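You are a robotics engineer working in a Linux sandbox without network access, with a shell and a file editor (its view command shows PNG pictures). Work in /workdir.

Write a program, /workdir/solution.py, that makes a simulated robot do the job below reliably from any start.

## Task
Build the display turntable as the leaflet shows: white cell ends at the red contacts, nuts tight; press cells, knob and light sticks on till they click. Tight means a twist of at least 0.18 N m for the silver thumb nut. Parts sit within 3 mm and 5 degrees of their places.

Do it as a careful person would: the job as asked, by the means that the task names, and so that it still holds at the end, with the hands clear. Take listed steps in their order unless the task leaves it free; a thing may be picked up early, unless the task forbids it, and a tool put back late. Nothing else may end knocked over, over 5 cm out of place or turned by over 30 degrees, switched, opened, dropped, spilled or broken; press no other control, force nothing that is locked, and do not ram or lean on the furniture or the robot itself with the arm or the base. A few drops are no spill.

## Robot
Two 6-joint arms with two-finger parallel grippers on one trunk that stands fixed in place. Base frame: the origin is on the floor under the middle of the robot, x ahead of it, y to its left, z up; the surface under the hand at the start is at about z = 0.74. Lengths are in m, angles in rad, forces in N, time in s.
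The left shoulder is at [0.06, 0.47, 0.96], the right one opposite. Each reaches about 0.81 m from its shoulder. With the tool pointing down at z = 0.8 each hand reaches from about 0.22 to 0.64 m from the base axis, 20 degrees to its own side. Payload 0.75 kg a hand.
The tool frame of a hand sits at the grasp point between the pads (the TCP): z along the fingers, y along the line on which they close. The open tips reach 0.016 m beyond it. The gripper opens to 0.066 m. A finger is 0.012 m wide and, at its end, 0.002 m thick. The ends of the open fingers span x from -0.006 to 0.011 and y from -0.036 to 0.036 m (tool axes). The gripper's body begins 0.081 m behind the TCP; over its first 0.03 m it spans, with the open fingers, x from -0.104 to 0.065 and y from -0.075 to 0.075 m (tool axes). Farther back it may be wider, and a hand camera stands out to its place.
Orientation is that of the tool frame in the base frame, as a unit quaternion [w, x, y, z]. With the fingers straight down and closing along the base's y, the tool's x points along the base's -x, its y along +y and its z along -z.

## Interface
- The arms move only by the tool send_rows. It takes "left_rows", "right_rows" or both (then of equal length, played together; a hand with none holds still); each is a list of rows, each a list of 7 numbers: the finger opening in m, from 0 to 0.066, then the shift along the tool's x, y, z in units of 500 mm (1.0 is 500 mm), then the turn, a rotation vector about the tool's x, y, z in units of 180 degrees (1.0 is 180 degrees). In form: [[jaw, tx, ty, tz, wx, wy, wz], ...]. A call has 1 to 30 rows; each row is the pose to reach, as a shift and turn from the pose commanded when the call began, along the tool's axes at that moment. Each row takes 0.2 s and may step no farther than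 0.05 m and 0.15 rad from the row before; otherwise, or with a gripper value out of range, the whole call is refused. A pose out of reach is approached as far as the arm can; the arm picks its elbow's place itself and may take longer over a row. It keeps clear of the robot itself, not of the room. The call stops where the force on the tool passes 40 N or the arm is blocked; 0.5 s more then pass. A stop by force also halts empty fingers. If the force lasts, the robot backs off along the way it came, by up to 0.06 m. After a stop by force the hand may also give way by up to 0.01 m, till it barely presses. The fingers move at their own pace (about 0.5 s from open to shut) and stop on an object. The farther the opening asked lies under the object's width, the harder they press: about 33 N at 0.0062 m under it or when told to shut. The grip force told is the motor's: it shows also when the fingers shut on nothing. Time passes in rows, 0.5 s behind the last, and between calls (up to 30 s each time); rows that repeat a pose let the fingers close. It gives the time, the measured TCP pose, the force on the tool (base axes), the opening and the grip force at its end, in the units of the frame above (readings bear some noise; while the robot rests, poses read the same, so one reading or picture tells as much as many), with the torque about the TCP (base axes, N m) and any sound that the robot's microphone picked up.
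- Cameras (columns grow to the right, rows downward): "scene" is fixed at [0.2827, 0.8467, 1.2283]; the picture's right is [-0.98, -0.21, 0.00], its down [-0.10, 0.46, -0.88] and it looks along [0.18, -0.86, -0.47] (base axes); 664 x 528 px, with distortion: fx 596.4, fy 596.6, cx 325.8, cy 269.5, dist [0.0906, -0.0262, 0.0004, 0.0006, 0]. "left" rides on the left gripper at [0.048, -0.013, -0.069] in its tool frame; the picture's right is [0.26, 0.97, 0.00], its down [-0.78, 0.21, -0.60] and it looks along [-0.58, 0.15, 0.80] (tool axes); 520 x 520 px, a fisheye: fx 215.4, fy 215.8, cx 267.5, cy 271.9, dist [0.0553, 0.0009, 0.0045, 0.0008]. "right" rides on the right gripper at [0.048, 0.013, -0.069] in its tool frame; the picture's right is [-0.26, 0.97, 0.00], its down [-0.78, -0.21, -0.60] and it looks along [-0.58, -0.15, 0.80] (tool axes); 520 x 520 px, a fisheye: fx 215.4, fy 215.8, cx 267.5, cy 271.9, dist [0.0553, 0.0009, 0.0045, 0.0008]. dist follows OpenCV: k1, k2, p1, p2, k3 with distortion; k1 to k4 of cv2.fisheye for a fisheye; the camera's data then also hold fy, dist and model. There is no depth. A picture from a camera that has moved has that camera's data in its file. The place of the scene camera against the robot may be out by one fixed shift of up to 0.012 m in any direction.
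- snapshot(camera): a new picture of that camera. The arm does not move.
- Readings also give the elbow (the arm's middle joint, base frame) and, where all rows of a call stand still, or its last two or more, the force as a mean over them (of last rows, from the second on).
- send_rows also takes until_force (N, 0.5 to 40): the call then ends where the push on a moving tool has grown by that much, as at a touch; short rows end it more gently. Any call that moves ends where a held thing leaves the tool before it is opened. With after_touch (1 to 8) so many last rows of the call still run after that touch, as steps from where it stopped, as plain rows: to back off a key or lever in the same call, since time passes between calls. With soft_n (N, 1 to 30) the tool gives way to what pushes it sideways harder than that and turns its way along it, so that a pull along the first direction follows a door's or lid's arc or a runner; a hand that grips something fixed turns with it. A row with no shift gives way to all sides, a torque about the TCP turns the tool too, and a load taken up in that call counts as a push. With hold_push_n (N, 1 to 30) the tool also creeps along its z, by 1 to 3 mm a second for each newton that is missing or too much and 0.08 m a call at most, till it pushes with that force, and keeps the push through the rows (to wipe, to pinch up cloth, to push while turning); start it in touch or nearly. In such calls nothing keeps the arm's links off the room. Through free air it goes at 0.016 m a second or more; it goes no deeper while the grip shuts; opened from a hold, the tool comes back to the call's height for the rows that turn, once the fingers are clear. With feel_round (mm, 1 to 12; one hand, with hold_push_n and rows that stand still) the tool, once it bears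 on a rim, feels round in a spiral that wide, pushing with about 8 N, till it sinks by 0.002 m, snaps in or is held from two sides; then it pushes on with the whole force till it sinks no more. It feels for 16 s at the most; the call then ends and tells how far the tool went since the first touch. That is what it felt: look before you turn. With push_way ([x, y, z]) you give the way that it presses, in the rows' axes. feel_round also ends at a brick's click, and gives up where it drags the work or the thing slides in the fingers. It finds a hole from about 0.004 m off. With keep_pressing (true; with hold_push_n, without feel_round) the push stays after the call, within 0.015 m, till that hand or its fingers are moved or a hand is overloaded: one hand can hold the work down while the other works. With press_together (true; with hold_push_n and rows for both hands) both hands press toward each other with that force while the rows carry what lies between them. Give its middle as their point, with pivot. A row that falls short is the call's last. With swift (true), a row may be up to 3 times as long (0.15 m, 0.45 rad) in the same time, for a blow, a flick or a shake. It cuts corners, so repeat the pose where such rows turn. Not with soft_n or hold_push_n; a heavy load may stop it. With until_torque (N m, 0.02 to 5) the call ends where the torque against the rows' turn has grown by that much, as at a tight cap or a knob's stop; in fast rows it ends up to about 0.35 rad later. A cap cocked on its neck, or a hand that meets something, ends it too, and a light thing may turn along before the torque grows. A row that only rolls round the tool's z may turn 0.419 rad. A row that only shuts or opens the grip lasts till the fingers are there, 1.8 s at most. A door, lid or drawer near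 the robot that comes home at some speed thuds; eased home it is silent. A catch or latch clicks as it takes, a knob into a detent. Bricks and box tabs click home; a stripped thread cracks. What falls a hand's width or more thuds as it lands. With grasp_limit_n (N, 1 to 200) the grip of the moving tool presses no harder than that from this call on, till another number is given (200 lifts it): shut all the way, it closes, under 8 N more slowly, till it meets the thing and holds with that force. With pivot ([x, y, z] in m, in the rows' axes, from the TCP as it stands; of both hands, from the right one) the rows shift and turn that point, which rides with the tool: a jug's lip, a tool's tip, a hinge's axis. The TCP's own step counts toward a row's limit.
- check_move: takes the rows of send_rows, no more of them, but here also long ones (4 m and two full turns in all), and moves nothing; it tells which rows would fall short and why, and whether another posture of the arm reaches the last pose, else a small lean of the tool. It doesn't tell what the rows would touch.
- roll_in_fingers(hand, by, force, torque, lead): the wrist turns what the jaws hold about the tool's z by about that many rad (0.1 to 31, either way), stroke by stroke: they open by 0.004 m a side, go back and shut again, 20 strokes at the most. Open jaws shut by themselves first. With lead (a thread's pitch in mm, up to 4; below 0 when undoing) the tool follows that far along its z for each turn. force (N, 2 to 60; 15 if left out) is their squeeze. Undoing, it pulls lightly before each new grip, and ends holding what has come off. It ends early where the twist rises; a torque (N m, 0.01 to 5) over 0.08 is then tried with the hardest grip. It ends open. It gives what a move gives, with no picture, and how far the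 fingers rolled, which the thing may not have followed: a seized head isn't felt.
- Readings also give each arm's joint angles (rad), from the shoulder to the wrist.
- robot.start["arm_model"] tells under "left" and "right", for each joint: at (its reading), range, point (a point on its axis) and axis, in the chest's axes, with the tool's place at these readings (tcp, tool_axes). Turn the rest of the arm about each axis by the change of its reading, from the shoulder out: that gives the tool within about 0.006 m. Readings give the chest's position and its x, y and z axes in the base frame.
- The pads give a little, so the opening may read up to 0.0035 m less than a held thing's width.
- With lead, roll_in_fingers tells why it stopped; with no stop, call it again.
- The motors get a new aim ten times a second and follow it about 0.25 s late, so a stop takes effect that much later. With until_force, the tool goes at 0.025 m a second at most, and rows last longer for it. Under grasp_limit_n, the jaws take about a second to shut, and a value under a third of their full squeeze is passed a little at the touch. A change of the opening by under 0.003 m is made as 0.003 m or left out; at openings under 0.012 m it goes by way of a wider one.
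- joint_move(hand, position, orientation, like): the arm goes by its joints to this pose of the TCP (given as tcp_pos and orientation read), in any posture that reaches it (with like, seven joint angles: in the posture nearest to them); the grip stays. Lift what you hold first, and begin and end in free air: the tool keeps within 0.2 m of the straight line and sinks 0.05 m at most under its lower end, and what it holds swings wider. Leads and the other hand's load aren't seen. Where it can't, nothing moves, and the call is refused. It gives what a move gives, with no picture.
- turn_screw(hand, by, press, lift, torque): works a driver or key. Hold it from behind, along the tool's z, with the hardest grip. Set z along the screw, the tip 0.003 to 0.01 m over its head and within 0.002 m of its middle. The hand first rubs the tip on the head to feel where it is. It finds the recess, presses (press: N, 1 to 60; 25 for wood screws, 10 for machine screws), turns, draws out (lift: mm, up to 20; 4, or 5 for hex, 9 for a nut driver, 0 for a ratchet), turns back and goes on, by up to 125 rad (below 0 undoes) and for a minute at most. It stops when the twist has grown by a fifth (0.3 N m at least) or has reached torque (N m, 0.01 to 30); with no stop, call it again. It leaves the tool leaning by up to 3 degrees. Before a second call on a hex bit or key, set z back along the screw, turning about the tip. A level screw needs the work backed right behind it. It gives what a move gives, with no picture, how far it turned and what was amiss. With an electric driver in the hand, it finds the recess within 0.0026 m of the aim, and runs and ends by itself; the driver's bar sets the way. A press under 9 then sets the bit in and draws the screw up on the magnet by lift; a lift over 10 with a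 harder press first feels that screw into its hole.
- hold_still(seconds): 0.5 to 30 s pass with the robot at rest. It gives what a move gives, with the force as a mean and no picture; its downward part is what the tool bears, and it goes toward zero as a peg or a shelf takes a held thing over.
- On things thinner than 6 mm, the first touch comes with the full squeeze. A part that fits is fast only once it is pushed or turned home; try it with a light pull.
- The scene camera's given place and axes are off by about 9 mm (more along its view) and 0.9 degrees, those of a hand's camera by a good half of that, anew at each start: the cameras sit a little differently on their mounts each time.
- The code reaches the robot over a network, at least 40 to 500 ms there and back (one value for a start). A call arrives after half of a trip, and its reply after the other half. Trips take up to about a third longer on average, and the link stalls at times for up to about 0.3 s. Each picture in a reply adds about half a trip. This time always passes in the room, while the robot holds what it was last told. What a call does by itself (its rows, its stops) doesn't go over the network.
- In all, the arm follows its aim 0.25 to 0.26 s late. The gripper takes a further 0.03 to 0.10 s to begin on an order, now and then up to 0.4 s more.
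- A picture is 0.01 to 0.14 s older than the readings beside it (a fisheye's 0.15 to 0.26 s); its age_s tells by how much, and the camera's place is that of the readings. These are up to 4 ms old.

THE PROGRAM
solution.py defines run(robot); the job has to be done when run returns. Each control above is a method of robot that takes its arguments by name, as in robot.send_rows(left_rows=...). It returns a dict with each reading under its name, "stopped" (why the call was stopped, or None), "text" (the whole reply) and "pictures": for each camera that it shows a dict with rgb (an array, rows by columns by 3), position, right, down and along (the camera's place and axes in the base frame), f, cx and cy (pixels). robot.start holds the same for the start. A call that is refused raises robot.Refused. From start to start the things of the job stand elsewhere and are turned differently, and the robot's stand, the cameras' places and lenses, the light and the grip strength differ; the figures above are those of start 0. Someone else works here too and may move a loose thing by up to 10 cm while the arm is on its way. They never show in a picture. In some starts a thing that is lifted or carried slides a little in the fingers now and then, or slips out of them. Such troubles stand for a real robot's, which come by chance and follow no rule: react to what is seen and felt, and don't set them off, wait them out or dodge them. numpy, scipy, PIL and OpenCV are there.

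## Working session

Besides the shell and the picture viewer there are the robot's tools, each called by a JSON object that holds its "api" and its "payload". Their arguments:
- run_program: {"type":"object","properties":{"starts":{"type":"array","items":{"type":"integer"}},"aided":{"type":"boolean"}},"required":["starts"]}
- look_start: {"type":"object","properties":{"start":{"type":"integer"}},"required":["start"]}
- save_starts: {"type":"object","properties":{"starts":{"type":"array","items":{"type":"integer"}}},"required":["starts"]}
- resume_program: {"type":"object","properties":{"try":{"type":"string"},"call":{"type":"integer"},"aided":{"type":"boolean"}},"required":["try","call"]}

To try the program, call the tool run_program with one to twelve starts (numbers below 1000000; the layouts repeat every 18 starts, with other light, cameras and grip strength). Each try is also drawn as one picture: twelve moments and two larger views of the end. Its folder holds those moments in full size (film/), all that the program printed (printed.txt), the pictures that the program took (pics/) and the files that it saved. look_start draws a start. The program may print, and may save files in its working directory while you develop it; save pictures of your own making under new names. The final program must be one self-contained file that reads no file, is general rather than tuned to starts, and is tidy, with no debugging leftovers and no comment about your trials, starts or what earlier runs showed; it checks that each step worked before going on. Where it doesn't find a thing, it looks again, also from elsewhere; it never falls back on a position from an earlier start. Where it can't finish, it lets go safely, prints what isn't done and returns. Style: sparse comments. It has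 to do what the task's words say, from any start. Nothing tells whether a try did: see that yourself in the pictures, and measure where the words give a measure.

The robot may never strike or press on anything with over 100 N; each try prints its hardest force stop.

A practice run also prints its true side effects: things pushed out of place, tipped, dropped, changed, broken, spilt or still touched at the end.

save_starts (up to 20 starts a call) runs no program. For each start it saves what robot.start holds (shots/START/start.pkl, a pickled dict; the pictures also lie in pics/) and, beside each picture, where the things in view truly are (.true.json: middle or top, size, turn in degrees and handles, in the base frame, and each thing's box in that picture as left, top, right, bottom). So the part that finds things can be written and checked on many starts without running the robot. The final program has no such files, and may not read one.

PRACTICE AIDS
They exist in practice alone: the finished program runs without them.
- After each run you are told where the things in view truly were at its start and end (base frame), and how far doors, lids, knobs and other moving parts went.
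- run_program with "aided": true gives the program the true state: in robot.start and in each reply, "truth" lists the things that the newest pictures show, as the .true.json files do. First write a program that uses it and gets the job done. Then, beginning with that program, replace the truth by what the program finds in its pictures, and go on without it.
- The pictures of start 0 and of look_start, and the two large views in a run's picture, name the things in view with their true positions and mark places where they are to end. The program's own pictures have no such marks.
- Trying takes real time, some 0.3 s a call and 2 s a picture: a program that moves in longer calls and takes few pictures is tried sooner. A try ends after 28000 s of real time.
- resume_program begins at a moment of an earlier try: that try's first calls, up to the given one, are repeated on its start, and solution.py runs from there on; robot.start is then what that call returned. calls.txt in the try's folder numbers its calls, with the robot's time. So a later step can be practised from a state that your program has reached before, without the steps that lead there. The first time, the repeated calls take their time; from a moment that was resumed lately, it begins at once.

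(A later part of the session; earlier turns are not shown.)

```bash
cd /workdir && cat src/j_bench.py src/i_rig.py src/g_spot.py src/g_hand.py
```

```text
# ---------------------------------------------------------------- the bench

MIDDLE = np.array([0.46, 0.03, TABLE_Z])
CALIBRATION_VIEWS = [(-0.1, 0, 0.17, 0, 0), (-0.02, 0, 0.13, 0.55, 0), (-0.06, 0.04, 0.15, 0.1, 1.6),
                     (-0.06, -0.04, 0.15, 0.3, -1.6), (-0.2, 0, 0.17, 0.7, 0), (-0.08, 0, 0.12, 0, 0.3)]
GLANCES = np.array([(0, 0, 0), (0.09, 0, 0), (-0.05, 0.07, 0), (-0.05, -0.07, 0)])


def reaching(hand, p, tilt=0.0, spin=0.0):
    """Tool pose at p that leans no more than it must."""
    for lean in np.arange(tilt, 1.1, 0.02):
        T = hand.aimed(p, lean, spin)
        q = inverse(hand.sign, T)
        if q is not None and q[2] > 0.6:
            return T
    return hand.raised(T, 0)


def watching(hand, point, distance, tilt=0.25, spin=0.0):
    """Tool pose from which the camera has the point in the clear part of its picture."""
    for lean in np.arange(tilt, 1.2, 0.04):
        T = hand.aimed(point, lean, spin)
        T[:3, 3] -= T[:3, :3] @ (hand.mount[:3, 3] + distance * np.array([-0.12, 0, 1]))
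        q = inverse(hand.sign, T)
        if q is not None and q[2] > 0.55:
            break
    T[0, 3] += max(TRUNK_X + 0.01 - wrist(T)[0], 0)
    return hand.raised(T, 0)


def on_floor(p):
    return np.array([p[0], p[1], TABLE_Z])


class Bench:
    """What stands where on the table, and the way of the hands over it."""

    def __init__(self, robot):
        self.robot, self.hands = robot, {side: Hand(robot, side) for side in ('left', 'right')}
        self.rig, self.loose, self.held, self.out = Rig(), [], None, set()
        self.front, self.gap, self.last_seen, self.rejected = None, None, MIDDLE, []

    def scene(self):
        return self.rig.scene() + [(PARTS[name].body, T) for name, T in self.loose]

    def places(self, kind):
        return [T for name, T in self.loose if name == kind]

    def route(self, hand, T):
        """The way to T, just high enough to pass over everything."""
        load = np.array([[0, 0, 0.018]])
        if self.held and self.held[0] is hand:
            load = np.vstack([load, apply(inv(self.held[2]), self.held[1].body.corners())])
        load = np.vstack([load @ at[:3, :3].T for at in (hand.tool, T)])
        line, top = np.linspace(hand.tool[:2, 3], T[:2, 3], 20), TABLE_Z + (0.035 if self.gap else 0.105)
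        for body, at in self.scene():
            corners = apply(at, body.corners())
            middle = corners[:, :2].mean(0)
            if norm(line - middle).min() < norm(corners[:, :2] - middle).max() + norm(load[:, :2]).max() + 0.04:
                top = max(top, corners[:, 2].max())
        return hand.route(T, top + 0.018 - load[:, 2].min())

    def park(self, *hands):
        hands = [hand for hand in hands if hand.side in self.out]
        if hands:
            play({hand: hand.plan(self.route(hand, hand.home)) for hand in hands})
        self.out -= {hand.side for hand in hands}

    def travel(self, hand, T):
        self.park(*(other for other in self.hands.values() if other is not hand))
        self.out.add(hand.side)
        hand.follow(self.route(hand, T))

    def watch(self, hand, point, distance, tilt=0.25, spin=0.0):
        self.travel(hand, watching(hand, point, distance, tilt, spin))
        return hand.look()

    def find_base(self, hand, centre):
        for aside in GLANCES:
            found = self.rig.search(self.watch(hand, on_floor(centre) + aside, 0.34), centre + aside, 0.17)
            if found:
                self.rig.T = found.T
                return
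        raise Trouble('the base is nowhere to be seen')

    def calibrate(self):
        """Learns the true posture of both arms from views of the base."""
        for _ in range(3):
            self.find_base(self.hands['right'], MIDDLE)
            sights = []
            for hand in self.hands['right'], self.hands['left']:
                out = unit((self.rig.T[:3, 3] - shoulder(hand.sign)) * [1, 1, 0])
                for k, (along, across, height, tilt, spin) in enumerate(CALIBRATION_VIEWS):
                    p = on_floor(self.rig.T[:3, 3]) + along * out + across * np.cross(UP, out) + height * UP
                    self.travel(hand, reaching(hand, p, tilt, spin))
                    view = hand.look()
                    found = self.rig.fit(view, self.rig.T, 9, 2.5)
                    if found.score < 0.6:
                        found = self.rig.search(view, self.rig.T[:3, 3], 0.08) or found
                    found = self.rig.fit(view, found.T, 3, 1.5)
                    if found.score > 0.5:
                        sights.append((hand, view.q, found.seen))
                        self.rig.T, miss = calibrate(self.hands.values(), sights)
            note('calibrated', len(sights), miss, self.rig.T[:2, 3], yaw_of(self.rig.T) / DEG)
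            if len(sights) > 9 and miss < 3:
                return
        raise Trouble('the cameras cannot be calibrated')

    def missing(self, kind):
        return max(sum(name == kind for name, _ in STEPS), 1) - self.rig.count(kind) - len(self.places(kind))

    def ground(self, p):
        """How far the table, tray or base under a point lies over a tray's floor."""
        floors = [(0, T, (0.164, 0.129)) for kind, T in self.loose if not PARTS[kind].grips]
        floors.append((0.046 if self.rig.count('deck') else 0.001, self.rig.T, (0.105, 0.085)))
        return max([-0.004] + [z for z, T, half in floors if np.all(np.abs(apply(inv(T), p)[:2]) < half)])

    def detect(self, views, kind, centre, reach, level=0.0):
        """Scored poses of what the views show of a missing kind of part near centre, this far over the trays."""
        part, wanted, scene = PARTS[kind], self.missing(kind), self.scene()
        known = [item for item in scene if item[0] not in (LEFT_TRAY, RIGHT_TRAY, BASE, DECK) or item[0] is DECK and not level]
        grounds = [PLY] if level else [WOOD, SLATE if part.side == 'left' else GREY][:2 if part.grips else 1]
        rise, lean = (5, 3) if kind in ('deck', 'platter') else (0.3, 0.2) if part.grips else (0.05, 0.02)
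        rests, found = [lifted(T, level) for T in part.rests], []
        for view in views if wanted > 0 else ():
            eye = view.hand.camera(view.q)[:3, 3]
            for _, T in spot(view, part.body, rests, grounds, centre, reach, known)[:wanted + (6 if kind == 'stick' else 2)]:
                if rise == 0.3:
                    ray = apply(T, part.body.corners().mean(0)) - eye
                    T = pose(ray / ray[2] * (self.ground(T[:3, 3]) - level)) @ T
                fit = locate(view, part.body, T, [3, 3, rise], [lean, lean, 6 if len(rests) > 1 else 0.1], scene)
                ray = unit(apply(fit.T, [part.body.corners().mean(0)]) - eye)
                taken = any(body.cast(apply(inv(at), eye), ray @ at[:3, :3])[0] < 9 for body, at in scene if body is part.body)
                if fit.score > 0.45 and fit.count > 20 and not taken:
                    doubt = 0.3 * sum(norm((fit.T - other)[:2, 3]) < 0.02 for other in self.rejected)
                    found.append((fit.score + 0.5 * max(evidence(view, part.body, fit.T, scene), -0.6) - doubt, fit.T))
        return found

    def adopt(self, kind, found):
        if found: note('found', kind, *[f'{s:.2f}@{T[0, 3] / MM:.0f},{T[1, 3] / MM:.0f}' for s, T in distinct(found, 0.02)[:self.missing(kind) + 1]])
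        self.loose += [(kind, T) for _, T in distinct(found, 0.02)[:self.missing(kind)]]

    def survey(self, hand):
        """Finds a hand's tray and the parts on it."""
        kinds, tray = [kind for kind, part in PARTS.items() if part.side == hand.side], f'{hand.side} tray'
        for aside in GLANCES:
            centre = np.array([0.44, 0.02 + 0.29 * hand.sign, TABLE_Z]) + aside
            views = [self.watch(hand, centre, 0.38)]
            for kind in kinds[:kinds.index(tray) + 1]:
                self.adopt(kind, self.detect(views, kind, centre + [0.04, 0, 0], 0.18 if kind == tray else 0.27))
            if self.places(tray):
                break
        else:
            raise Trouble(f'the {tray} is nowhere to be seen')
        centre = self.places(tray)[0][:3, 3]
        views.append(self.watch(hand, centre + [0.07, 0, 0], 0.3))
        for kind in kinds:
            self.adopt(kind, self.detect(views, kind, centre, 0.24))

    def measure_lane(self, hand):
        """Finds the room between the trays, and how near the table's edge a foot of the base may come."""
        right, left = (apply(self.places(kind)[0], PARTS[kind].body.corners()) for kind in ('right tray', 'left tray'))
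        self.gap = right[:, 1].max(), left[:, 1].min()
        for x in (0.29, 0.33, 0.25):
            edge = table_edge(self.watch(hand, on_floor((x, np.mean(self.gap))), 0.3, 0.1), np.mean(self.gap), self.scene())
            if edge is not None:
                break
        else:
            edge = max(left[:, 0].min(), right[:, 0].min()) - 0.03
        self.front = max(edge + 0.01, 0.29)
        trays = [(PARTS[kind].body, T) for kind, T in self.loose if not PARTS[kind].grips]
        for hand in self.hands.values():
            hand.setting = [(TABLE, pose([edge - TABLE.lo[0, 0], 0, TABLE_Z])), *trays]
        note('lane', self.gap, edge, left[:, 0].min(), right[:, 0].min())

    def explore(self):
        for hand in self.hands.values():
            hand.jump(hand.joints(lifted(hand.home, 0.03)))
        self.calibrate()
        for hand in self.hands.values():
            self.survey(hand)
        self.measure_lane(self.hands['right'])

    def search(self, kind, near):
        """Looks for a part around near, then on its tray and around the base, each time from another side."""
        base, found = self.rig.T[:3, 3], []
        for aside, spin in zip(GLANCES, (0, 0, 0.9, -0.9)):
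            for centre in near + aside, self.places(f'{PARTS[kind].side} tray')[0][:3, 3] + aside, base + aside:
                views = [self.watch(self.hands['left' if centre[1] > 0 else 'right'], on_floor(centre), 0.28, 0.25, spin)]
                found += self.detect(views, kind, centre, 0.19)
                if self.rig.count('deck') and norm((centre - base)[:2]) < 0.15:
                    found += self.detect(views, kind, base, 0.11, 0.046)
                if any(score > 0.85 for score, _ in found):
                    return self.adopt(kind, found)
            if any(score > 0.5 for score, _ in found):
                break
        if not found:
            raise Trouble(f'the {PARTS[kind].name} is nowhere to be seen')
        self.adopt(kind, found)

    def relocate(self):
        """Finds the base again, wherever it has got to."""
        free = [hand for hand in self.hands.values() if not (self.held and self.held[0] is hand)]
        hand = min(free, key=lambda hand: span(hand, self.rig.T))
        if not self.rig.see(self.watch(hand, self.rig.T[:3, 3], 0.25), 5, 2.5):
            self.find_base(hand, self.rig.T[:3, 3])
            self.rig.see(self.watch(hand, self.rig.T[:3, 3], 0.25), 5, 2.5)


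# ---------------------------------------------------------------- the turntable

DECK_SEAT = pose([0, 0, 45 * MM])


def seat(x, y, z, yaw=0.0, lay=np.eye(4)):
    return pose(np.array([x, y, z]) * MM, rot_z(yaw)) @ lay


STEPS = [('motor', seat(*CRADLE, 5, np.pi / 2)), *[('cell', seat(*at, 22, 0, LYING)) for at in BEDS],
         *[(gear, seat(*at, 24)) for gear, at in PINS.items()], ('deck', DECK_SEAT),
         *[('nut', seat(*at, 50)) for at in POSTS],
         *[('wheel', seat(x, y, 57, np.arctan2(y, x), LYING)) for x, y in POCKETS],
         ('knob', seat(*SHAFT, 52.8)), ('platter', seat(0, 0, 64)), *[('stick', seat(*at, 53.1)) for at in PEGS],
         ('backdrop', seat(*SLOT, 50))]


class Rig:
    """The base and what has been built on it."""

    def __init__(self):
        self.T, self.built = None, []

    def count(self, kind):
        return sum(name == kind for name, _ in self.built)

    def scene(self):
        return [] if self.T is None else [(BASE, self.T)] + [(PARTS[name].body, self.T @ at) for name, at in self.built]

    def face(self):
        """The body by which the rig is recognised, and the things that only stand behind or before it."""
        if not self.count('deck'):
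            return BASE, [(PARTS[name].body, at) for name, at in self.built]
        firm = ('deck', 'nut', 'knob')
        sharp, vague = zip(*(PARTS[name].body.pieces(at[:3, 3]) for name, at in self.built if name in firm))
        rest = [(PARTS[name].body, at) for name, at in self.built if name not in firm]
        return Body(*np.vstack(sharp), vague=np.vstack(vague)), [(BASE, np.eye(4)), *rest]

    def fit(self, view, T, shift, turn, others=()):
        body, rest = self.face()
        return locate(view, body, T, shift, turn, [*((other, T @ at) for other, at in rest), *others])

    def see(self, view, shift=3.0, turn=1.5, others=()):
        """Refits the pose from a view; tells whether that worked."""
        found = self.fit(view, on_table(*self.T[:2, 3], yaw_of(self.T)), [shift, shift, 0.8], [0.4, 0.4, turn], others)
        if found.score > 0.45:
            self.T = found.T
        return found.score > 0.45

    def search(self, view, centre, reach):
        """The best fit anywhere within reach of centre, or None."""
        body, at = (DECK, DECK_SEAT) if self.count('deck') else (BASE, np.eye(4))
        guesses = spot(view, body, headings(TABLE_TOP @ at, 360, 10), [WOOD], centre, reach)[:2]
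        fits = [self.fit(view, T @ inv(at) @ twin, 8, [3, 3, 5]) for _, T in guesses for twin in turns(0, 180)]
        return max((found for found in fits if found.score > 0.45), key=lambda found: found.score, default=None)


# ---------------------------------------------------------------- finding things

TONES = np.array([[0.33, 0.34, 0.33], [1.5, -1.5, 0.0], [0.6, 0.6, -1.2]], np.float32)


def tones(rgb):
    """Logarithmic brightness and colour, in which light and colour cast are mere offsets."""
    return np.log(np.asarray(rgb, np.float32) + 0.08) @ TONES.T


def lattice(centre, count, step, z):
    ticks = np.arange(-count, count + 1) * step
    return np.stack(np.broadcast_arrays(centre[0] + ticks[:, None], centre[1] + ticks, z), -1)


def open_pixels(view, known):
    """Where the picture shows neither the fingers nor one of the known bodies."""
    height, width = view.rgb.shape[:2]
    rays = view.lens.rays(np.stack(np.meshgrid(np.arange(0.5, width, 2), np.arange(0.5, height, 2)), -1).reshape(-1, 2))
    free, back = view.clear(rays), inv(view.hand.camera(view.q))
    for body, T in known:
        corners = unit(apply(back @ T, body.corners()))
        middle = unit(corners.mean(0))
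        near = np.flatnonzero(free & (rays @ middle > (corners @ middle).min()))
        free[near] = body.cast(inv(back @ T)[:3, 3], rays[near] @ (back @ T)[:3, :3])[0] == 9
    free = cv2.erode(free.reshape(height // 2, width // 2).astype(np.float32), np.ones((3, 3)))
    return cv2.resize(free, (width, height))


def spectra(values, weight, shape):
    layers = np.dstack([np.ones(weight.shape), (values ** 2).sum(-1), values]) * weight[..., None]
    return fft.rfft2(layers.transpose(2, 0, 1).astype(np.float32), shape)


def likeness(image, pattern, window, shape, places):
    """How well the pattern matches at each place (1 at best), over the part of its window that is in sight."""
    a, b = image, spectra(pattern, window, shape).conj()
    products = np.array([a[0] * b[0], a[1] * b[0] + a[0] * b[1], (a[2:] * b[2:]).sum(0), *(a[2:] * b[0]), *(a[0] * b[2:])])
    count, squares, shared, *sums = fft.irfft2(products, shape)[:, :places, :places]
    count, sums = np.maximum(count, 1), np.array(sums)
    spread = squares - (sums ** 2).sum(0) / count
    shared = shared - (sums[:3] * sums[3:]).sum(0) / count
    return 2 * shared / (spread + 0.01 * count) * np.clip(3 * count / window.sum() - 0.6, 0, 1)


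def spot(view, body, rests, grounds, centre, reach, known=()):
    """Likely poses of a body within reach of centre, best first, each with its likeness.

    rests are its possible poses over the origin, grounds the colours that it may lie on."""
    camera, free = view.hand.camera(view.q), open_pixels(view, known)
    eye, corners = camera[:3, 3], apply(rests[0], body.corners())
    z, rise, radius = corners[:, 2].mean(), np.ptp(corners[:, 2]) / 2, norm(corners[:, :2]).max()
    step = max(radius / 16, rise / 12, 1.2 * MM)
    blur = max(0.4 * step * view.lens.f[0] / norm(np.r_[centre[:2], z] - eye), 0.5)
    picture = tones(cv2.GaussianBlur(view.rgb, (0, 0), blur) * (0.75 / np.percentile(view.rgb, 92)))
    tiles = int(reach * rise / (2.2 * step * (eye[2] - z))) + 1
    half, found = int(reach / tiles / step) + 1, []
    for i, j in np.ndindex(tiles, tiles):
        middle = np.r_[centre[:2] + (2 * np.array([i, j]) + 1 - tiles) * reach / tiles, 0]
        slant = norm((middle - eye)[:2]) / (eye[2] - z)
        size = int((radius + rise * min(slant, 2)) / step) + 4
        uv = view.lens.project(apply(inv(camera), lattice(middle, half + size, step, z)))
        seen = sample(free, uv)
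        if slant > 2 or seen.mean() < 0.1:
            continue
        shape, scores = [fft.next_fast_len(len(uv), True)] * 2, []
        image, rays = spectra(sample(picture, uv), seen, shape), unit(lattice(middle, size, step, z) - eye)
        for rest in rests:
            T = pose(middle) @ rest
            depth, colour = body.cast(apply(inv(T), eye), rays.reshape(-1, 3) @ T[:3, :3])
            inside = (depth < 9).reshape(rays.shape[:2])
            window = cv2.dilate(inside.astype(np.uint8), cv2.getStructuringElement(cv2.MORPH_ELLIPSE, (9, 9)))
            patterns = [cv2.GaussianBlur(np.where(inside[..., None], colour.reshape(rays.shape), ground), (0, 0), 0.7) for ground in grounds]
            scores.append(np.max([likeness(image, tones(pattern), window, shape, 2 * half + 1) for pattern in patterns], 0))
        best, which = np.max(scores, 0), np.argmax(scores, 0)
        for a, b in np.argwhere((best > 0.25) & (best >= cv2.dilate(best, np.ones((7, 7))))):
            found.append((best[a, b], pose(middle + np.array([a - half, b - half, 0]) * step) @ rests[which[a, b]]))
    return distinct(found, radius)


def evidence(view, body, T, others):
    """How much better the picture is explained with the body at T than without it (1 at best)."""
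    back = inv(view.hand.camera(view.q))
    corners = view.lens.project(apply(back @ T, body.corners()))
    step = max(np.ptp(corners, axis=0).max() / 44, 1)
    uv = np.stack(np.meshgrid(*map(np.arange, corners.min(0) - 5 * step, corners.max(0) + 5 * step, (step, step))), -1)
    rays = view.lens.rays(uv).reshape(-1, 3)
    behind, without = view.colours(rays, staged(view, others))
    depth, colour = view.colours(rays, [(body, back @ T)])
    inside, clear = (depth < behind).reshape(uv.shape[:2]), view.clear(rays).reshape(uv.shape[:2])
    if (inside & clear).sum() < 20:
        return 0.0
    window = clear & (cv2.dilate(inside.astype(np.uint8), np.ones((7, 7))) > 0)
    seen = sample(cv2.GaussianBlur(view.rgb, (0, 0), 0.7 * step), uv) * (0.75 / np.percentile(view.rgb, 92))
    models = np.where(inside.reshape(-1, 1), colour, without), without
    present, absent = [(tones(seen) - tones(cv2.GaussianBlur(model.reshape(seen.shape), (0, 0), 1.0)))[window].var(0).sum() for model in models]
    return 1 - (present + 0.002) / (absent + 0.002)


def distinct(found, spacing):
    kept = []
    for score, T in sorted(found, key=lambda item: -item[0]):
        if all(norm((T - other)[:2, 3]) > spacing for _, other in kept):
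            kept.append((score, T))
    return kept


def headings(T, period, step):
    """T turned about the vertical in steps over period degrees."""
    return [pose(R=rot_z(a * DEG)) @ T for a in range(0, period, step)]


def table_edge(view, y, known):
    """Where the bright table begins, along the line at y."""
    points = lattice((0.3, y), 80, 2 * MM, TABLE_Z)[:, 60:100]
    uv = view.lens.project(apply(inv(view.hand.camera(view.q)), points))
    seen = sample(open_pixels(view, known), uv)
    level = (sample(view.rgb, uv).mean(-1) * seen).sum(1) / (seen.sum(1) + 1e-6)
    rise = np.where(np.minimum(seen.mean(1)[6:], seen.mean(1)[:-6]) > 0.3, level[6:] - level[:-6], 0)
    return points[rise.argmax() + 3, 0, 0] if rise.max() > 0.3 * level[rise.argmax() + 6] else None


# ---------------------------------------------------------------- an arm with its camera

TABLE_Z = 0.74
TABLE_TOP = pose([0, 0, TABLE_Z])
TIP = np.array([3, 0, 17]) * MM


class Hand(Arm):
    def __init__(self, robot, side):
        super().__init__(robot, side)
        self.setting = [(TABLE, TABLE_TOP)]
        self.mount = self.first_mount = measure_mount(View(robot.start['pictures'][side]), self.sign, self.width)[0]

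    def look(self):
        self.read(self.robot.hold_still(seconds=0.5))
        view = View(self.robot.snapshot(camera=self.side)['pictures'][self.side], finger_blockers(self.mount, self.width))
        view.hand, view.q = self, self.q
        return view

    def camera(self, q):
        return forward(self.sign, q + self.offset)[0] @ self.mount


def staged(view, others):
    """The table and these bodies in the frame of a view's camera."""
    back = inv(view.hand.camera(view.q))
    return [(body, back @ T) for body, T in (*view.hand.setting, *others)]


def locate(view, body, T, shift, turn, others=()):
    """Fits a body near pose T; shift and turn are the doubts along and about the vertical-based axes."""
    camera = view.hand.camera(view.q)
    back = inv(camera)
    doubt = freedom(back @ pose(T[:3, 3]), np.array(shift) * MM, np.array(turn) * DEG)
    found = view.fit_body(body, back @ T, doubt, staged(view, others))
    found.seen, found.T = found.T, camera @ found.T
    return found


def on_table(x, y, yaw):
    return pose([x, y, TABLE_Z], rot_z(yaw))


def calibrate(hands, sights):
    """Joint offsets and camera mounts from views of the base; each is a hand, its joint angles and the pose seen."""
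    doubt = np.tile(np.r_[25, 7, 7, 45, 30, 35, 0.3, 0.3, 0.7, 5, 5, 5] * 1e-3, 2)

    def adopt(x):
        for hand, v in zip(hands, (x[:24] * doubt).reshape(2, 12)):
            hand.offset = v[:6]
            hand.mount = pose(TIP + v[6:9], rot(v[9:])) @ pose(-TIP) @ hand.first_mount

    def misses(x):
        adopt(x)
        out = [x[:24]]
        for hand, q, seen in sights:
            D = inv(on_table(*x[24:])) @ hand.camera(q) @ seen
            out += [D[:3, 3] / (0.4 * MM), rotvec(D[:3, :3]) / (0.2 * DEG)]
        return np.concatenate(out)

    T = sights[0][0].camera(sights[0][1]) @ sights[0][2]
    best = least_squares(misses, np.r_[np.zeros(24), T[:2, 3], yaw_of(T)], loss='soft_l1', f_scale=3, x_scale='jac', xtol=1e-4)
    adopt(best.x)
    return on_table(*best.x[24:]), np.sqrt(np.mean(best.fun[24:] ** 2))
```

```bash
cd /workdir && cat src/c_vision.py src/h_parts.py
```

```text
# ---------------------------------------------------------------- vision

CHROMA = np.array([[0.33, 0.34, 0.33], [0.9, -0.9, 0.0], [0.4, 0.4, -0.8]], np.float32)


class Lens:
    def __init__(self, picture):
        self.f = np.array([picture['f'], picture['fy']])
        self.c = np.array([picture['cx'], picture['cy']])
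        self.k = np.array(picture['dist'], float)
        self.angles = np.linspace(0, 1.6, 400)
        self.radii = self.radius(self.angles)

    def radius(self, t):
        k, s = self.k, t * t
        return t * (1 + s * (k[0] + s * (k[1] + s * (k[2] + s * k[3]))))

    def project(self, X):
        r = norm(X[..., :2]) + 1e-12
        return X[..., :2] * (self.radius(np.arctan2(r, X[..., 2])) / r)[..., None] * self.f + self.c

    def rays(self, uv):
        xy = (np.asarray(uv, float) - self.c) / self.f
        t = np.interp(norm(xy), self.radii, self.angles)
        return np.concatenate([unit(xy) * np.sin(t)[..., None], np.cos(t)[..., None]], -1)

    def flow(self, X, twists):
        """Pixel motion (n x 2 x k) of the points X under each twist."""
        step = twists[:3].T + np.cross(twists[3:].T, X[:, None])
        return (self.project(X[:, None] + 1e-3 * step) - self.project(X)[:, None]).transpose(0, 2, 1) * 1e3


def sample(image, uv):
    grid = uv.reshape(len(uv), -1, 2).astype(np.float32)
    out = cv2.remap(image, grid[..., 0], grid[..., 1], cv2.INTER_LINEAR, borderMode=cv2.BORDER_REPLICATE)
    return out.reshape(uv.shape[:-1] + image.shape[2:])


class Edges:
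    """Points on a body's outline with their picture normals and the colour step expected across them."""

    def __init__(self, points, normals, steps):
        self.points, self.normals, self.steps = points, normals, steps

    def __len__(self):
        return len(self.points)

    def only(self, keep):
        return Edges(self.points[keep], self.normals[keep], self.steps[keep])


class View:
    """One picture of a hand camera. Poses handed to it are in the camera's frame."""

    def __init__(self, picture, blockers=()):
        self.rgb = picture['rgb'].astype(np.float32)
        self.lens = Lens(picture)
        self.blockers = blockers
        self.image = cv2.GaussianBlur(self.rgb, (0, 0), 0.6) @ CHROMA.T
        self.level = cv2.GaussianBlur(self.image[..., 0], (0, 0), 3) + 8
        self.slopes = {}

    def clear(self, rays):
        """Which rays lie inside the image circle and pass the fingers."""
        uv = self.lens.project(rays)
        ok = (rays[..., 2] > 0.43) & (uv > 4).all(-1) & (uv < np.array(self.rgb.shape[1::-1]) - 5).all(-1)
        for planes in self.blockers:
            slope = rays @ planes[:, :3].T
            t = -planes[:, 3] / np.where(np.abs(slope) < 1e-9, 1e-9, slope)
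            enter, leave = np.where(slope < 0, t, 0).max(-1), np.where(slope >= 0, t, 9).min(-1)
            ok &= enter >= leave
        return ok

    def colours(self, rays, scene):
        depth, colour = np.full(len(rays), 9.0), np.tile(FLOOR, (len(rays), 1))
        for body, T in scene:
            d, c = body.cast(inv(T)[:3, 3], rays @ T[:3, :3])
            colour[d < depth] = c[d < depth]
            depth = np.minimum(d, depth)
        return depth, colour

    def edges(self, body, T, others=()):
        P, tangent = body.outline(inv(T)[:3, 3])
        X = apply(T, P)
        uv = self.lens.project(X)
        along = self.lens.project(apply(T, P + 1e-4 * tangent)) - uv
        normals = unit(along[:, ::-1] * [1, -1])
        thinning = 0.0012 + 0.004 * (0.618 * np.arange(len(X)) % 1)
        index = np.flatnonzero(self.clear(unit(X)) & (norm(along) * norm(X) > thinning))
        scene = [(body, T), *others]
        depth, _ = self.colours(unit(X[index]), scene)
        index = index[depth > norm(X[index]) - 0.4 * MM]
        rays = self.lens.rays(uv[index, None] + normals[index, None] * np.array([-2.0, -0.5, 0.5, 2.0])[:, None])
        colour = self.colours(rays.reshape(-1, 3), scene)[1].reshape(-1, 4, 3) @ CHROMA.T
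        steps = (colour[:, 2] - colour[:, 1]) / (colour[:, 1:3, 0].mean(1, keepdims=True) + 0.05)
        muddle = norm(colour[:, 0] - colour[:, 1]) + norm(colour[:, 3] - colour[:, 2])
        good = (norm(steps) > 0.15) & (muddle < 0.5 * norm(colour[:, 2] - colour[:, 1]))
        return Edges(P[index], normals[index], steps).only(good)

    def search(self, edges, T, twists):
        """Coarse search: the multiple of the twists that lays most edge points on picture edges."""
        rng = np.random.default_rng(len(edges))
        edges = edges.only(rng.permutation(len(edges))[:260])
        X = apply(T, edges.points)
        uv, flow = self.lens.project(X), self.lens.flow(X, twists)
        axes = np.linalg.svd(flow.reshape(-1, flow.shape[2]), full_matrices=False)[2][:6].T
        flow = flow @ axes
        reach = np.sqrt((flow ** 2).sum(1).mean(0))
        mean, spread = np.zeros(len(reach)), np.eye(len(reach)) * 1.3
        for blur in (4, 4, 2.5, 2.5, 1.5, 1.5):
            if blur > 0.8 * reach.max():
                continue
            z = mean + rng.standard_normal((700, len(reach))) @ spread.T
            at = uv[:, None] + (flow @ z.T).transpose(0, 2, 1)
            slope = sum(np.einsum('nhc,nc->nh', sample(g, at), unit(edges.steps)) * edges.normals[:, [i]]
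                        for i, g in enumerate(self.gradient(blur)))
            match = np.clip(slope / (0.3 * np.minimum(norm(edges.steps), 1))[:, None], -0.2, 1).mean(0)
            best = z[np.argsort(0.002 * (z ** 2).sum(1) - match)[:30]]
            mean = best[:8].mean(0)
            floor = np.diag(np.minimum(0.4 * blur / (reach + 1e-9), 1) ** 2)
            spread = np.linalg.cholesky(np.cov(best.T).reshape(floor.shape) * 0.7 + floor)
        return axes @ mean

    def gradient(self, blur):
        if blur not in self.slopes:
            soft = cv2.GaussianBlur(self.image, (0, 0), blur)
            level = cv2.GaussianBlur(self.level, (0, 0), blur)[..., None]
            self.slopes[blur] = [np.gradient(soft, axis=a) * (2.5 * np.hypot(blur, 1)) / level for a in (1, 0)]
        return self.slopes[blur]

    def offsets(self, edges, uv, reach):
        """Distance along each normal to the best picture edge, and how clear that edge is (0 to 1)."""
        s = np.arange(-reach - 1.5, reach + 1.6, 0.5)
        line = uv[:, None] + edges.normals[:, None] * s[:, None]
        side = (edges.normals[:, ::-1] * [1, -1])[:, None]
        profile = sum(sample(self.image, line + k * side) for k in (-1, 0, 1)) / 3
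        profile = np.einsum('nsc,nc->ns', profile, unit(edges.steps)) / sample(self.level, uv)[:, None]
        slope, s = profile[:, 4:] - profile[:, :-4], s[2:-2]
        slope = slope / (0.35 * np.minimum(norm(edges.steps), 1))[:, None]
        low, mid, high = slope[:, :-2], slope[:, 1:-1], slope[:, 2:]
        peak = np.where((mid >= low) & (mid > high), np.clip(mid, 0, 1.5), 0)
        pick = np.arange(len(uv)), (peak * np.exp(-0.5 * (s[1:-1] / reach) ** 2)).argmax(1)
        fine = 0.25 * (low - high)[pick] / np.minimum((low - 2 * mid + high)[pick], -1e-6)
        return s[1:-1][pick[1]] + np.clip(fine, -0.5, 0.5), np.clip(peak[pick] * 1.5 - 0.4, 0, 1)

    def fit(self, outline, T, twists):
        """Moves T within the twists until outline(T) lies on the picture's edges."""
        start, z, miss = T, np.zeros(twists.shape[1]), Fit(T, 0.0, 0, twists)
        edges = outline(T)
        if len(edges) < 12:
            return miss
        if np.median(norm(norm(self.lens.flow(apply(T, edges.points), twists)))) > 2.5:
            z = self.search(edges, T, twists)
        for k, reach in enumerate((4, 3, 2, 2, 1.5, 1.5)):
            T = twisted(twists @ z, start)
            if k in (0, 3):
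                edges = outline(T)
                if len(edges) < 12:
                    return miss
            X = apply(T, edges.points)
            gap, clear = self.offsets(edges, self.lens.project(X), reach)
            J = np.einsum('na,nak->nk', edges.normals, self.lens.flow(X, twists))
            dz = np.zeros_like(z)
            for scale in (0.6, 0.4, 0.3):
                weight = clear / (1 + ((gap - J @ dz) / (scale * reach)) ** 2) ** 2 * min(2.0, 400 / len(edges))
                H = J.T @ (J * weight[:, None]) + np.eye(len(z))
                dz = np.linalg.solve(H, J.T @ (weight * gap) - z)
            z = z + dz
        score = np.mean(clear * (np.abs(gap - J @ dz) < 0.9))
        return Fit(twisted(twists @ z, start), score, len(edges), twists @ np.linalg.cholesky(np.linalg.inv(H)))

    def fit_body(self, body, T, twists, others=()):
        return self.fit(lambda at: self.edges(body, at, others), T, twists)


class Fit:
    """A fitted pose, the share of its edge points that were seen, their number and its remaining doubt."""

    def __init__(self, T, score, count, doubt):
        self.T, self.score, self.count, self.doubt = T, score, count, doubt

    def doubt_at(self, point):
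        return np.linalg.norm(self.doubt[:3].T + np.cross(self.doubt[3:].T, point))


# ---------------------------------------------------------------- parts and grips

PINCH = np.array([2, 0, 10]) * MM
FINGER_RINGS = [(16, -3, 9, 2.5), (11, -5, 10, 5), (6, -7, 11, 7), (0, -9, 12, 9), (-7, -12, 13, 12), (-14, -14, 15, 15),
                (-22, -17, 17, 19), (-32, -21, 19, 28), (-44, -25, 22, 39), (-58, -28, 23, 39)]
PALM = [(x, y, -81) for x in np.linspace(-104, 65, 14) for y in np.linspace(-75, 75, 11)]
PALM += [(x, y, -62) for x in (40, 52, 64) for y in (-26, -13, 0, 13, 26)]
LYING = pose(R=rot_y(np.pi / 2))


def gripper_points(jaw):
    fingers = [(x, side * (jaw / MM / 2 + y), z) for z, x0, x1, thick in FINGER_RINGS
               for x in np.linspace(x0, x1, 3 if z > -10 else 5) for y in (thick / 3, thick) for side in SIDES]
    return np.array(fingers + PALM) * MM


def grip(x, y, floor, heading=0, tilt=0):
    """Tool pose that pinches at (x, y) with the fingertips at the height floor (mm, degrees)."""
    R = rot_z(heading * DEG) @ rot_y(-tilt * DEG) @ TOOL_DOWN
    drop = 7 * np.cos(tilt * DEG) + max(6 * np.sin(tilt * DEG), -4 * np.sin(tilt * DEG))
    return pose(np.array([x, y, floor + drop]) * MM - R @ PINCH, R)


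def turns(*degrees):
    return [pose(R=rot_z(a * DEG)) for a in degrees]


def lifted(T, height):
    return pose(T[:3, 3] + height * UP, T[:3, :3])


def resting(height, period=1, step=1, lay=np.eye(4)):
    """The poses in which a thing may lie this high (mm) over the table."""
    return headings(lifted(TABLE_TOP, height * MM) @ lay, period, step)


class Part:
    """A kind of part. Its grips are tool poses in its frame, its twins the turns that leave it as it is.

    It meets its seat entry mm above it, and can be seated about leeway mm beyond an upright hand's reach.
    One that has to click is pushed with up to click newtons while it is held."""

    def __init__(self, name, side, body, rests, width=0, grips=(), twins=(), entry=0, leeway=0, click=0):
        self.name, self.side, self.body, self.rests, self.width = name, side, body, rests, width * MM
        self.grips, self.twins, self.entry, self.leeway, self.click = grips, twins, entry * MM, leeway * MM, click
        self.ajar, self.tall = max(self.width, 0.016) + 0.007, body.hi[:, 2].max() > 0.055

    def fills(self, width):
        return max(self.width - 4.5 * MM, 1 * MM) < width < self.width + 2.5 * MM


ROUND, ROLLS, TILTS = turns(*range(0, 360, 15)), turns(0, -8, 8, -16, 16), range(0, 40, 4)
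BOTH_WAYS = [(heading, tilt) for heading in (0, 180) for tilt in (0, 6, 12, 18, 24, -6, -12)]


def upright(floor):
    return [grip(0, 0, floor, 0, tilt) for tilt in TILTS]


def lying(floor):
    return [inv(LYING) @ grip(0, 0, floor, 90 + way, tilt) for way, tilt in BOTH_WAYS]


# Large things come first, as each is looked for in what the earlier ones leave of a picture.
PARTS = {
    'deck': Part('deck', 'left', DECK, resting(15, 360, 10), 30,
                 [grip(0, 0, 6.5, h, t) for h in range(0, 360, 15) for t in (0, 6, 12)], turns(0), 25, 40),
    'backdrop': Part('backdrop', 'left', BACKDROP, resting(4, 180, 15), 4,
                     [grip(x, 0, 85, *way) for x in (0, -25, 25) for way in BOTH_WAYS], turns(0, 180), 9.5, 50),
    'left tray': Part('left tray', 'left', LEFT_TRAY, resting(0, 180, 6)),
    'nut': Part('thumb nut', 'left', NUT, resting(4), 25, [grip(0, 0, 4) @ pose([PINCH[0], 0, 0])], ROUND, 9, 12),
    'wheel': Part('wheel', 'left', WHEEL, resting(11, 180, 30, LYING), 16, lying(-1), ROLLS, 4.5, 60),
    'stick': Part('light stick', 'left', STICK, resting(4), 16, upright(23), ROUND, 8.3, 60, 29),
    'platter': Part('platter', 'right', PLATTER, resting(14), 43, upright(8.5), ROUND, 6.5, 100),
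    'orange': Part('orange gear', 'right', ORANGE_GEAR, resting(4), 16, upright(24), ROUND, 17, 100),
    'right tray': Part('right tray', 'right', RIGHT_TRAY, resting(0, 180, 6)),
    'motor': Part('motor', 'right', MOTOR, resting(4, 360, 20), 28, [grip(-2, 0, 3.5, *way) for way in BOTH_WAYS], turns(0), 7.5, 40),
    'blue': Part('blue gear', 'right', BLUE_GEAR, resting(4), 16, upright(9), ROUND, 17, 100),
    'green': Part('green gear', 'right', GREEN_GEAR, resting(4), 16, upright(9), ROUND, 17, 100),
    'cell': Part('cell', 'right', CELL, resting(17, 360, 20, LYING), 49, lying(6.5), ROLLS, 17.6, 40, 13),
    'knob': Part('knob', 'right', KNOB, resting(4), 20, upright(3), ROUND, 9.8, 60, 17),
}


def span(hand, T):
    return norm((T[:3, 3] - shoulder(hand.sign))[:2])


def strain(hand, T, rise):
    """How awkward it is for the arm to stand at T and to rise from there; infinite if it cannot."""
    low, high = inverse(hand.sign, T), inverse(hand.sign, lifted(T, rise))
    if low is None or high is None or min(low[2], high[2]) < 0.4 or wrist(T)[0] < TRUNK_X:
        return np.inf
    if np.any(low < JOINT_LOW + 0.12) or np.any(low > JOINT_HIGH - 0.12):
        return np.inf
    lean = np.arccos(min(-T[2, 2], 1))
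    return (lean / 0.4) ** 2 + (low[5] / 2.8) ** 2 + (max(0.95 - min(low[2], high[2]), 0) / 0.35) ** 2


def crowding(T, points, scene):
    points = apply(T, points)
    room = min([points[:, 2].min() - TABLE_Z] + [body.distance(apply(inv(at), points)) for body, at in scene
                                                 if norm(at[:3, 3] - T[:3, 3]) < 0.26])
    return np.inf if room < 0.5 * MM else (max(6 * MM - room, 0) / (3 * MM)) ** 2


def best_twin(hand, part, T, hold, scene, rise, jaw):
    """Cost and pose of the twin of T that the hand takes best with this hold."""
    points, best = gripper_points(jaw), (np.inf, None)
    options = [(strain(hand, T @ twin @ hold, rise), T @ twin) for twin in part.twins]
    for cost, twin in sorted(options, key=lambda option: option[0]):
        if cost < best[0]:
            cost += crowding(twin @ hold, points, scene)
            best = min(best, (cost, twin), key=lambda option: option[0])
    return best
```

```bash
cd /workdir && cat src/f_arm.py src/k_haul.py
```

```text
# ---------------------------------------------------------------- arm control

OPEN = 0.066
STIFFNESS = np.array([80.0, 260, 200, 125, 125, 10])
HAIR = np.array([2.5, 3, 3, 0.5, 0.5, 3]) * 1e-3
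DRAG = np.array([7, 0, 0, 0, 9, 8]) * 1e-3
WINDUP = np.array([4, 5, 5, 6, 7, 12]) * 1e-3


class Arm:
    """A joint only follows once its aim leads it by its play, so every move is planned in joint space."""

    def __init__(self, robot, side):
        self.robot, self.side, self.sign = robot, side, 1 if side == 'left' else -1
        self.offset, self.jaw, self.clicked = np.zeros(6), OPEN, False
        self.read(robot.start)
        self.aim, self.home = self.q, self.aimed(np.array([0.3, 0.4 * self.sign, 0.95]))

    def read(self, reply):
        def get(name):
            return np.array(reply[f'{self.side}_{name}'])

        q = get('joint angles')[[0, 1, 3, 4, 5, 6]]
        T, J = forward(self.sign, q)
        R = Rotation.from_quat(np.roll(get('orientation'), -1)).as_matrix()
        weight = np.repeat([15, 0.7], 3)
        J, miss = J * weight[:, None], np.r_[get('tcp_pos') - T[:3, 3], rotvec(R @ T[:3, :3].T)] * weight
        self.q = q + np.linalg.solve(J.T @ J + np.eye(6), J.T @ miss)
        self.width, self.force, self.torque = float(get('grip_width')), get('wrist_force'), get('wrist_torque')
        heard = str(reply.get('heard'))
        self.clicked = 'pop' not in heard and (self.clicked or 'snap' in heard)

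    @property
    def tool(self):
        return forward(self.sign, self.q + self.offset)[0]

    def joints(self, T):
        q = inverse(self.sign, T)
        if q is None or q[2] < JOINT_LOW[2]:
            raise Trouble(f'the {self.side} hand cannot reach {T[:3, 3].round(3)}')
        return q - self.offset

    def aimed(self, p, tilt=0.0, spin=0.0):
        """Tool pose at p, the fingers leaning away from the shoulder by tilt."""
        d = p - shoulder(self.sign)
        return pose(p, rot_z(np.arctan2(d[1], d[0])) @ rot_y(-tilt) @ TOOL_DOWN @ rot_z(spin))

    def jump(self, q):
        """A move to an absolute pose, after which the commanded pose is known."""
        T = forward(self.sign, q)[0]
        orientation = np.roll(Rotation.from_matrix(T[:3, :3]).as_quat(), 1)
        self.read(self.robot.joint_move(hand=self.side, position=T[:3, 3].tolist(), orientation=orientation.tolist(),
                                        like=np.insert(q, 2, 0).tolist()))
        self.aim = q

    def rows(self, aims):
        back = inv(forward(self.sign, self.aim)[0])
        steps = [back @ forward(self.sign, q)[0] for q in aims]
        return [[float(self.jaw), *(S[:3, 3] / 0.5).tolist(), *(rotvec(S[:3, :3]) / np.pi).tolist()] for S in steps]

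    def send(self, aims):
        play({self: aims})

    def set_jaw(self, jaw):
        set_jaws({self: jaw})

    def ramp(self, a, b, step, swing=0.12):
        d = forward(self.sign, (a + b) / 2)[1] @ (b - a)
        n = int(max(norm(d[:3]) / step, norm(d[3:]) / swing, np.abs(b - a).max() / 0.12)) + 1
        return list(np.linspace(a, b, n + 1)[1:])

    def friction(self, q):
        """Sag and play of each joint."""
        reach = norm((forward(self.sign, q)[0][:3, 3] - shoulder(self.sign))[:2])
        return np.array([0, -42 * reach, -10, 0, -1, 0]) * 1e-3, np.array([4.2, 25 * reach, 8, 1.2, 2.5, 5]) * 1e-3

    def load(self):
        """Where each aim stands within its joint's play (-1 to 1, a little more against an obstacle)."""
        sag, play = self.friction(self.q)
        return np.clip(self.aim - self.q - sag, -play - WINDUP, play + WINDUP) / play

    def leads(self, goals):
        """For each of the joint angles in goals, the aims at the start and at the end of the way there."""
        q, load = self.q, self.load()
        for goal in goals:
            load = np.where(goal > q, np.maximum(load, 0.8), np.where(goal < q, np.minimum(load, -0.8), load))
            yield [at + sag + play * load for at in (q, goal) for sag, play in [self.friction(at)]]
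            q = goal

    def plan(self, goals, step=0.04):
        aims = [self.aim]
        for start, end in self.leads(goals):
            if np.abs(start - aims[-1]).max() > 6e-3:
                aims += self.ramp(aims[-1], start, 0.04)
            aims += self.ramp(aims[-1], end, step)
        return aims[1:]

    def follow(self, goals, step=0.04):
        self.send(self.plan(goals, step))

    def path(self, a, b):
        turn, shift = rotvec(b[:3, :3] @ a[:3, :3].T), b[:3, 3] - a[:3, 3]
        shares = np.linspace(0, 1, int(norm(shift) / 0.015) + 2)[1:]
        return [self.joints(pose(a[:3, 3] + t * shift, rot(t * turn) @ a[:3, :3])) for t in shares]

    def line(self, T, step=0.015):
        self.follow(self.path(self.tool, T), step)

    def rise(self, height):
        T = self.tool
        self.line(self.raised(T, T[2, 3] + height))

    def nudge(self, T, step=0.004):
        """A short move that leaves alone the joints which would have to turn back by a hair."""
        move = self.joints(T) - self.q
        idle = (np.abs(move) < HAIR) & (self.load() * np.sign(move) < 0.6)
        J = forward(self.sign, self.q)[1] * np.array([1, 1, 0.2, 0.02, 0.02, 0.05])[:, None]
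        free = J[:, ~idle]
        move[~idle] += np.linalg.solve(free.T @ free + 1e-4 * np.eye(free.shape[1]), free.T @ J[:, idle] @ move[idle])
        self.follow([self.q + np.where(idle, 0, move)], step)

    def miss(self, T):
        return self.tool[:3, 3] - T[:3, 3]

    def settle(self, T, tolerance, tries=4):
        for _ in range(tries):
            miss = self.miss(T)
            if norm(miss[:2]) < tolerance and abs(miss[2]) < 2.5 * tolerance:
                break
            self.nudge(T)

    def bearing(self, force):
        """The aim that presses straight down with this force, or pulls up with a negative one."""
        sag, play = self.friction(self.q)
        J = forward(self.sign, self.q)[1]
        return self.q + sag + play * np.sign(force) * np.array([0, 1, 1, 0, 0, 0]) - force * J[2] / STIFFNESS

    def sideways(self, offset):
        """The move of waist and wrist alone that shifts the tool by this offset (x, y, turn)."""
        move = np.zeros(6)
        move[[0, 4, 5]] = np.linalg.solve(forward(self.sign, self.q)[1][[0, 1, 5]][:, [0, 4, 5]], offset)
        return move

    def bear(self, force, T=None):
        """Presses with this force, steering back over T where one is given."""
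        move = self.sideways([0, 0, 0] if T is None else -self.miss(T) * [1, 1, 0])
        aim = self.bearing(force) + move + np.clip(move, -DRAG / 2, DRAG / 2)
        self.send(self.ramp(self.aim, aim, 0.008) + [aim])

    def rub(self, offsets, force):
        """Slides the tool through these offsets while it presses with this force."""
        aims, last = [self.aim], 0
        for move in map(self.sideways, offsets):
            aims += self.ramp(aims[-1], self.bearing(force) + move + np.clip(3 * (move - last), -DRAG, DRAG), 0.0035, 0.015)
            last = move
        self.send(aims[1:])

    def slack(self):
        return self.q + self.friction(self.q)[0]

    def relax(self):
        self.send(self.ramp(self.aim, self.slack(), 0.04))

    def roll(self, angle, aim):
        """Turns the last joint to this angle while the others keep this aim."""
        angles = np.linspace(self.aim[5], angle, int(abs(angle - self.aim[5]) / 0.4) + 2)
        self.send([np.r_[aim[:5], a] for a in angles])

    def raised(self, T, height):
        """T lifted to this height, and drawn toward the shoulder as far as it takes to reach it."""
        T = pose([*T[:2, 3], max(T[2, 3], height)], T[:3, :3])
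        inward = unit((shoulder(self.sign) - T[:3, 3]) * [1, 1, 0])
        while norm(wrist(T) - shoulder(self.sign)) > 0.598:
            T[:3, 3] += 0.002 * inward
        return T

    def route(self, T, height):
        """Joint angles on the way up to this height, across and down to T."""
        start = self.tool
        here, there = self.raised(start, height), self.raised(T, height)
        a, b = self.joints(here), self.joints(there)
        count = int(max(norm(there[:3, 3] - here[:3, 3]) / 0.1, np.abs(b - a).max() / 0.5)) + 2
        across = [pose(here[:3, 3] + t * (there - here)[:3, 3], forward(self.sign, a + t * (b - a) + self.offset)[0][:3, :3])
                  for t in np.linspace(0, 1, count)[1:-1]]
        return ([a] * int(here[2, 3] > start[2, 3] + 0.004) + [self.joints(self.raised(at, 0)) for at in across] + [b]
                + [self.joints(T)] * int(there[2, 3] > T[2, 3] + 0.002))


def play(plans):
    """Sends each arm through its aims, all at once."""
    count = max(len(aims) for aims in plans.values())
    for first in range(0, count, 30):
        chunk = {arm: [aims[min(i, len(aims) - 1)] for i in range(first, min(first + 30, count))] for arm, aims in plans.items()}
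        reply = next(iter(plans)).robot.send_rows(**{f'{arm.side}_rows': arm.rows(aims) for arm, aims in chunk.items()})
        for arm, aims in chunk.items():
            arm.read(reply)
            arm.aim = arm.slack() if reply['stopped'] else aims[-1]
        if reply['stopped'] or 'out of reach' in reply['text']:
            raise Stopped(reply['stopped'] or 'a pose was out of reach')


def set_jaws(openings):
    for arm, jaw in openings.items():
        arm.jaw = min(jaw, OPEN)
    play({arm: [arm.aim] * 2 for arm in openings})


# ---------------------------------------------------------------- moving the base

SWING = 58 * DEG
LAG = np.array([0.1, 0.08, 0.06, 0.01, 0.03, 0.01])


class Porter(Bench):
    """Slides and turns the base, as the arms reach only part of it where it stands."""

    def lane(self, yaw):
        """The range of y in which the base, so turned, clears both trays."""
        half = 0.105 * abs(np.sin(yaw)) + 0.085 * abs(np.cos(yaw)) + 0.016
        middle = np.mean(self.gap)
        return min(self.gap[0] + half, middle), max(self.gap[1] - half, middle)

    def nearest(self, yaw):
        """The least x of the base, so turned. A foot that passes the table's edge would catch on it."""
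        return self.front + 0.09 * abs(np.cos(yaw)) + 0.068 * abs(np.sin(yaw))

    def stretch(self, T, steps):
        """How hard it is to reach the seats of these steps with the base at T."""
        cost = 0
        for kind, at in steps:
            part, p = PARTS[kind], (T @ at)[:3, 3]
            over = {hand.side: max(norm((p - shoulder(hand.sign))[:2]) - 0.565, 0) / part.leeway for hand in self.hands.values()}
            cost += min(over['left'] ** 2, over['right'] ** 2 + 0.3) if kind == 'nut' else over[part.side] ** 2
        return cost

    def stance(self, steps):
        """The best pose of the base for these steps, counting the work of turning it."""
        now = yaw_of(self.rig.T)
        poses = [on_table(self.nearest(yaw), y, yaw) for yaw in now + np.arange(-180, 180, 3) * DEG for y in np.linspace(*self.lane(yaw), 5)]
        return min(poses, key=lambda T: self.stretch(T, steps) + 0.25 * abs(wrap(yaw_of(T) - now)))

    def glide(self, place, turn):
        """The poses of the base on its way, clear of the trays and the edge."""
        start = self.rig.T[:2, 3]
        shares = np.linspace(0, 1, int(max(norm(place - start) / 0.008, abs(turn) / 0.06)) + 3)
        yaws, line = yaw_of(self.rig.T) + shares * turn, start + np.outer(shares, place - start)
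        line = np.array([(max(x, self.nearest(yaw)), np.clip(y, *self.lane(yaw))) for (x, y), yaw in zip(line, yaws)])
        line += np.outer(np.maximum(1 - 4 * shares, 0), start - line[0])
        return [on_table(*p, yaw) for p, yaw in zip(line, yaws)]

    def handle(self, hand, spot, poses, least):
        """The tool's pose on the base that holds an upright spot through these poses, its pads facing the pull."""
        way, middle = [apply(T, np.array([*spot[:2], 0]) * MM) for T in poses], len(poses) // 2
        out, pull = way[middle] - shoulder(hand.sign), unit(way[middle + 1] - way[middle - 1])
        heading = (np.arctan2(out[1], out[0]) - yaw_of(poses[middle])) / DEG
        holds = [grip(*spot[:3], heading + aside, tilt) for tilt in range(least, 46, 4) for aside in range(-45, 46, 15)]
        costs = [max(strain(hand, T @ hold, 0.025) for T in poses[::4] + poses[-1:]) - 1.5 * (pull @ (poses[middle] @ hold)[:3, 1]) ** 2
                 for hold in holds]
        if min(costs) == np.inf:
            raise Trouble('the base is out of reach')
        return holds[np.argmin(costs)]

    def haul(self, spots, place, turn):
        """Slides and turns the base, each hand holding its spot (x, y, floor, width)."""
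        hands, top = list(spots), self.rig.T[2, 3] + 0.115
        holds = {hand: self.handle(hand, spot, self.glide(place, turn), 24 * (len(spots) - 1)) for hand, spot in spots.items()}
        self.park(*(hand for hand in self.hands.values() if hand not in hands))
        self.out |= {hand.side for hand in hands}
        play({hand: hand.plan(self.route(hand, hand.raised(self.rig.T @ holds[hand], top))) for hand in hands})
        for hand, spot in spots.items():
            if not self.rig.see(hand.look()):
                raise Trouble('the base has moved')
            T = self.rig.T @ holds[hand]
            hand.jaw = spot[3] * MM + 0.014
            above = hand.raised(T, top - 0.03)
            hand.follow(hand.path(hand.tool, above) + hand.path(above, T), 0.02)
            hand.settle(T, 1.2 * MM, 2)
            if norm(hand.miss(T)) < 7 * MM:
                hand.set_jaw(0)
            note('handle', hand.side, hand.miss(T) / MM, hand.width / MM, np.arccos(-T[2, 2]) / DEG)
            if abs(hand.width - spot[3] * MM) > 3 * MM:
                raise Trouble('no hold on the base')
        poses = self.glide(place, turn)
        holds = {hand: inv(poses[0]) @ hand.tool for hand in hands}
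        lag = {hand: hand.aim - hand.q for hand in hands}
        guesses = [self.rig.T]
        for stretch in filter(len, np.split(np.array(poses[1:]), [2, 4, *range(7, len(poses), 3)]) + [poses[-1:]]):
            paths = {hand: [hand.joints(T @ holds[hand]) + lag[hand] for T in stretch] for hand in hands}
            play({hand: hand.ramp(hand.aim, path[0], 0.015) + path[1:] for hand, path in paths.items()})
            T = np.mean([hand.tool @ inv(holds[hand]) for hand in hands], 0)
            guesses.append(on_table(*T[:2, 3], yaw_of(T)))
            lag = {hand: np.clip(hand.aim - hand.q, -LAG, LAG) for hand in hands}
        play({hand: hand.ramp(hand.aim, hand.slack(), 0.02) for hand in hands})
        set_jaws({hand: spot[3] * MM + 0.014 for hand, spot in spots.items()})
        play({hand: hand.plan(hand.path(hand.tool, hand.raised(hand.tool, top))) for hand in hands})
        set_jaws(dict.fromkeys(hands, OPEN))
        view = hands[0].look()
        for self.rig.T in guesses[:-5:-1]:
            if self.rig.see(view, 10, 6):
                note('after haul', (self.rig.T - poses[-1])[:3, 3] / MM, wrap(yaw_of(self.rig.T) - yaw_of(poses[-1])) / DEG)
                return
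        raise Trouble('lost the base')

    def arrange(self, steps):
        """Brings the base to where the seats of these steps are within reach."""
        left, right = self.hands.values()
        goal = self.stance(steps)
        note('stance', goal[:2, 3], yaw_of(goal) / DEG, self.stretch(goal, steps), self.stretch(self.rig.T, steps))
        for _ in range(8):
            place, rest = goal[:2, 3], wrap(yaw_of(goal) - yaw_of(self.rig.T))
            if self.stretch(self.rig.T, steps) < self.stretch(goal, steps) + 0.6:
                break
            if abs(rest) < 3 * DEG or self.rig.T[0, 3] > self.front + 0.13:
                hand = min(left, right, key=lambda hand: norm(self.rig.T[:3, 3] - shoulder(hand.sign)))
                self.haul({hand: (0, 0, 26, 6)}, place, 0)
                continue
            angles = [(wrap(yaw_of(self.rig.T) + np.arctan2(y, x) - np.pi / 2), x, y) for x, y in POSTS]
            strokes = [(np.clip(a + rest, -SWING, SWING) - a, x, y) for a, x, y in angles if abs(a) < SWING + 0.02]
            turn, x, y = max(strokes, key=lambda stroke: stroke[0] / rest)
            self.haul({left: (x, y, 26, 14), right: (-x, -y, 26, 14)}, place, turn)
```

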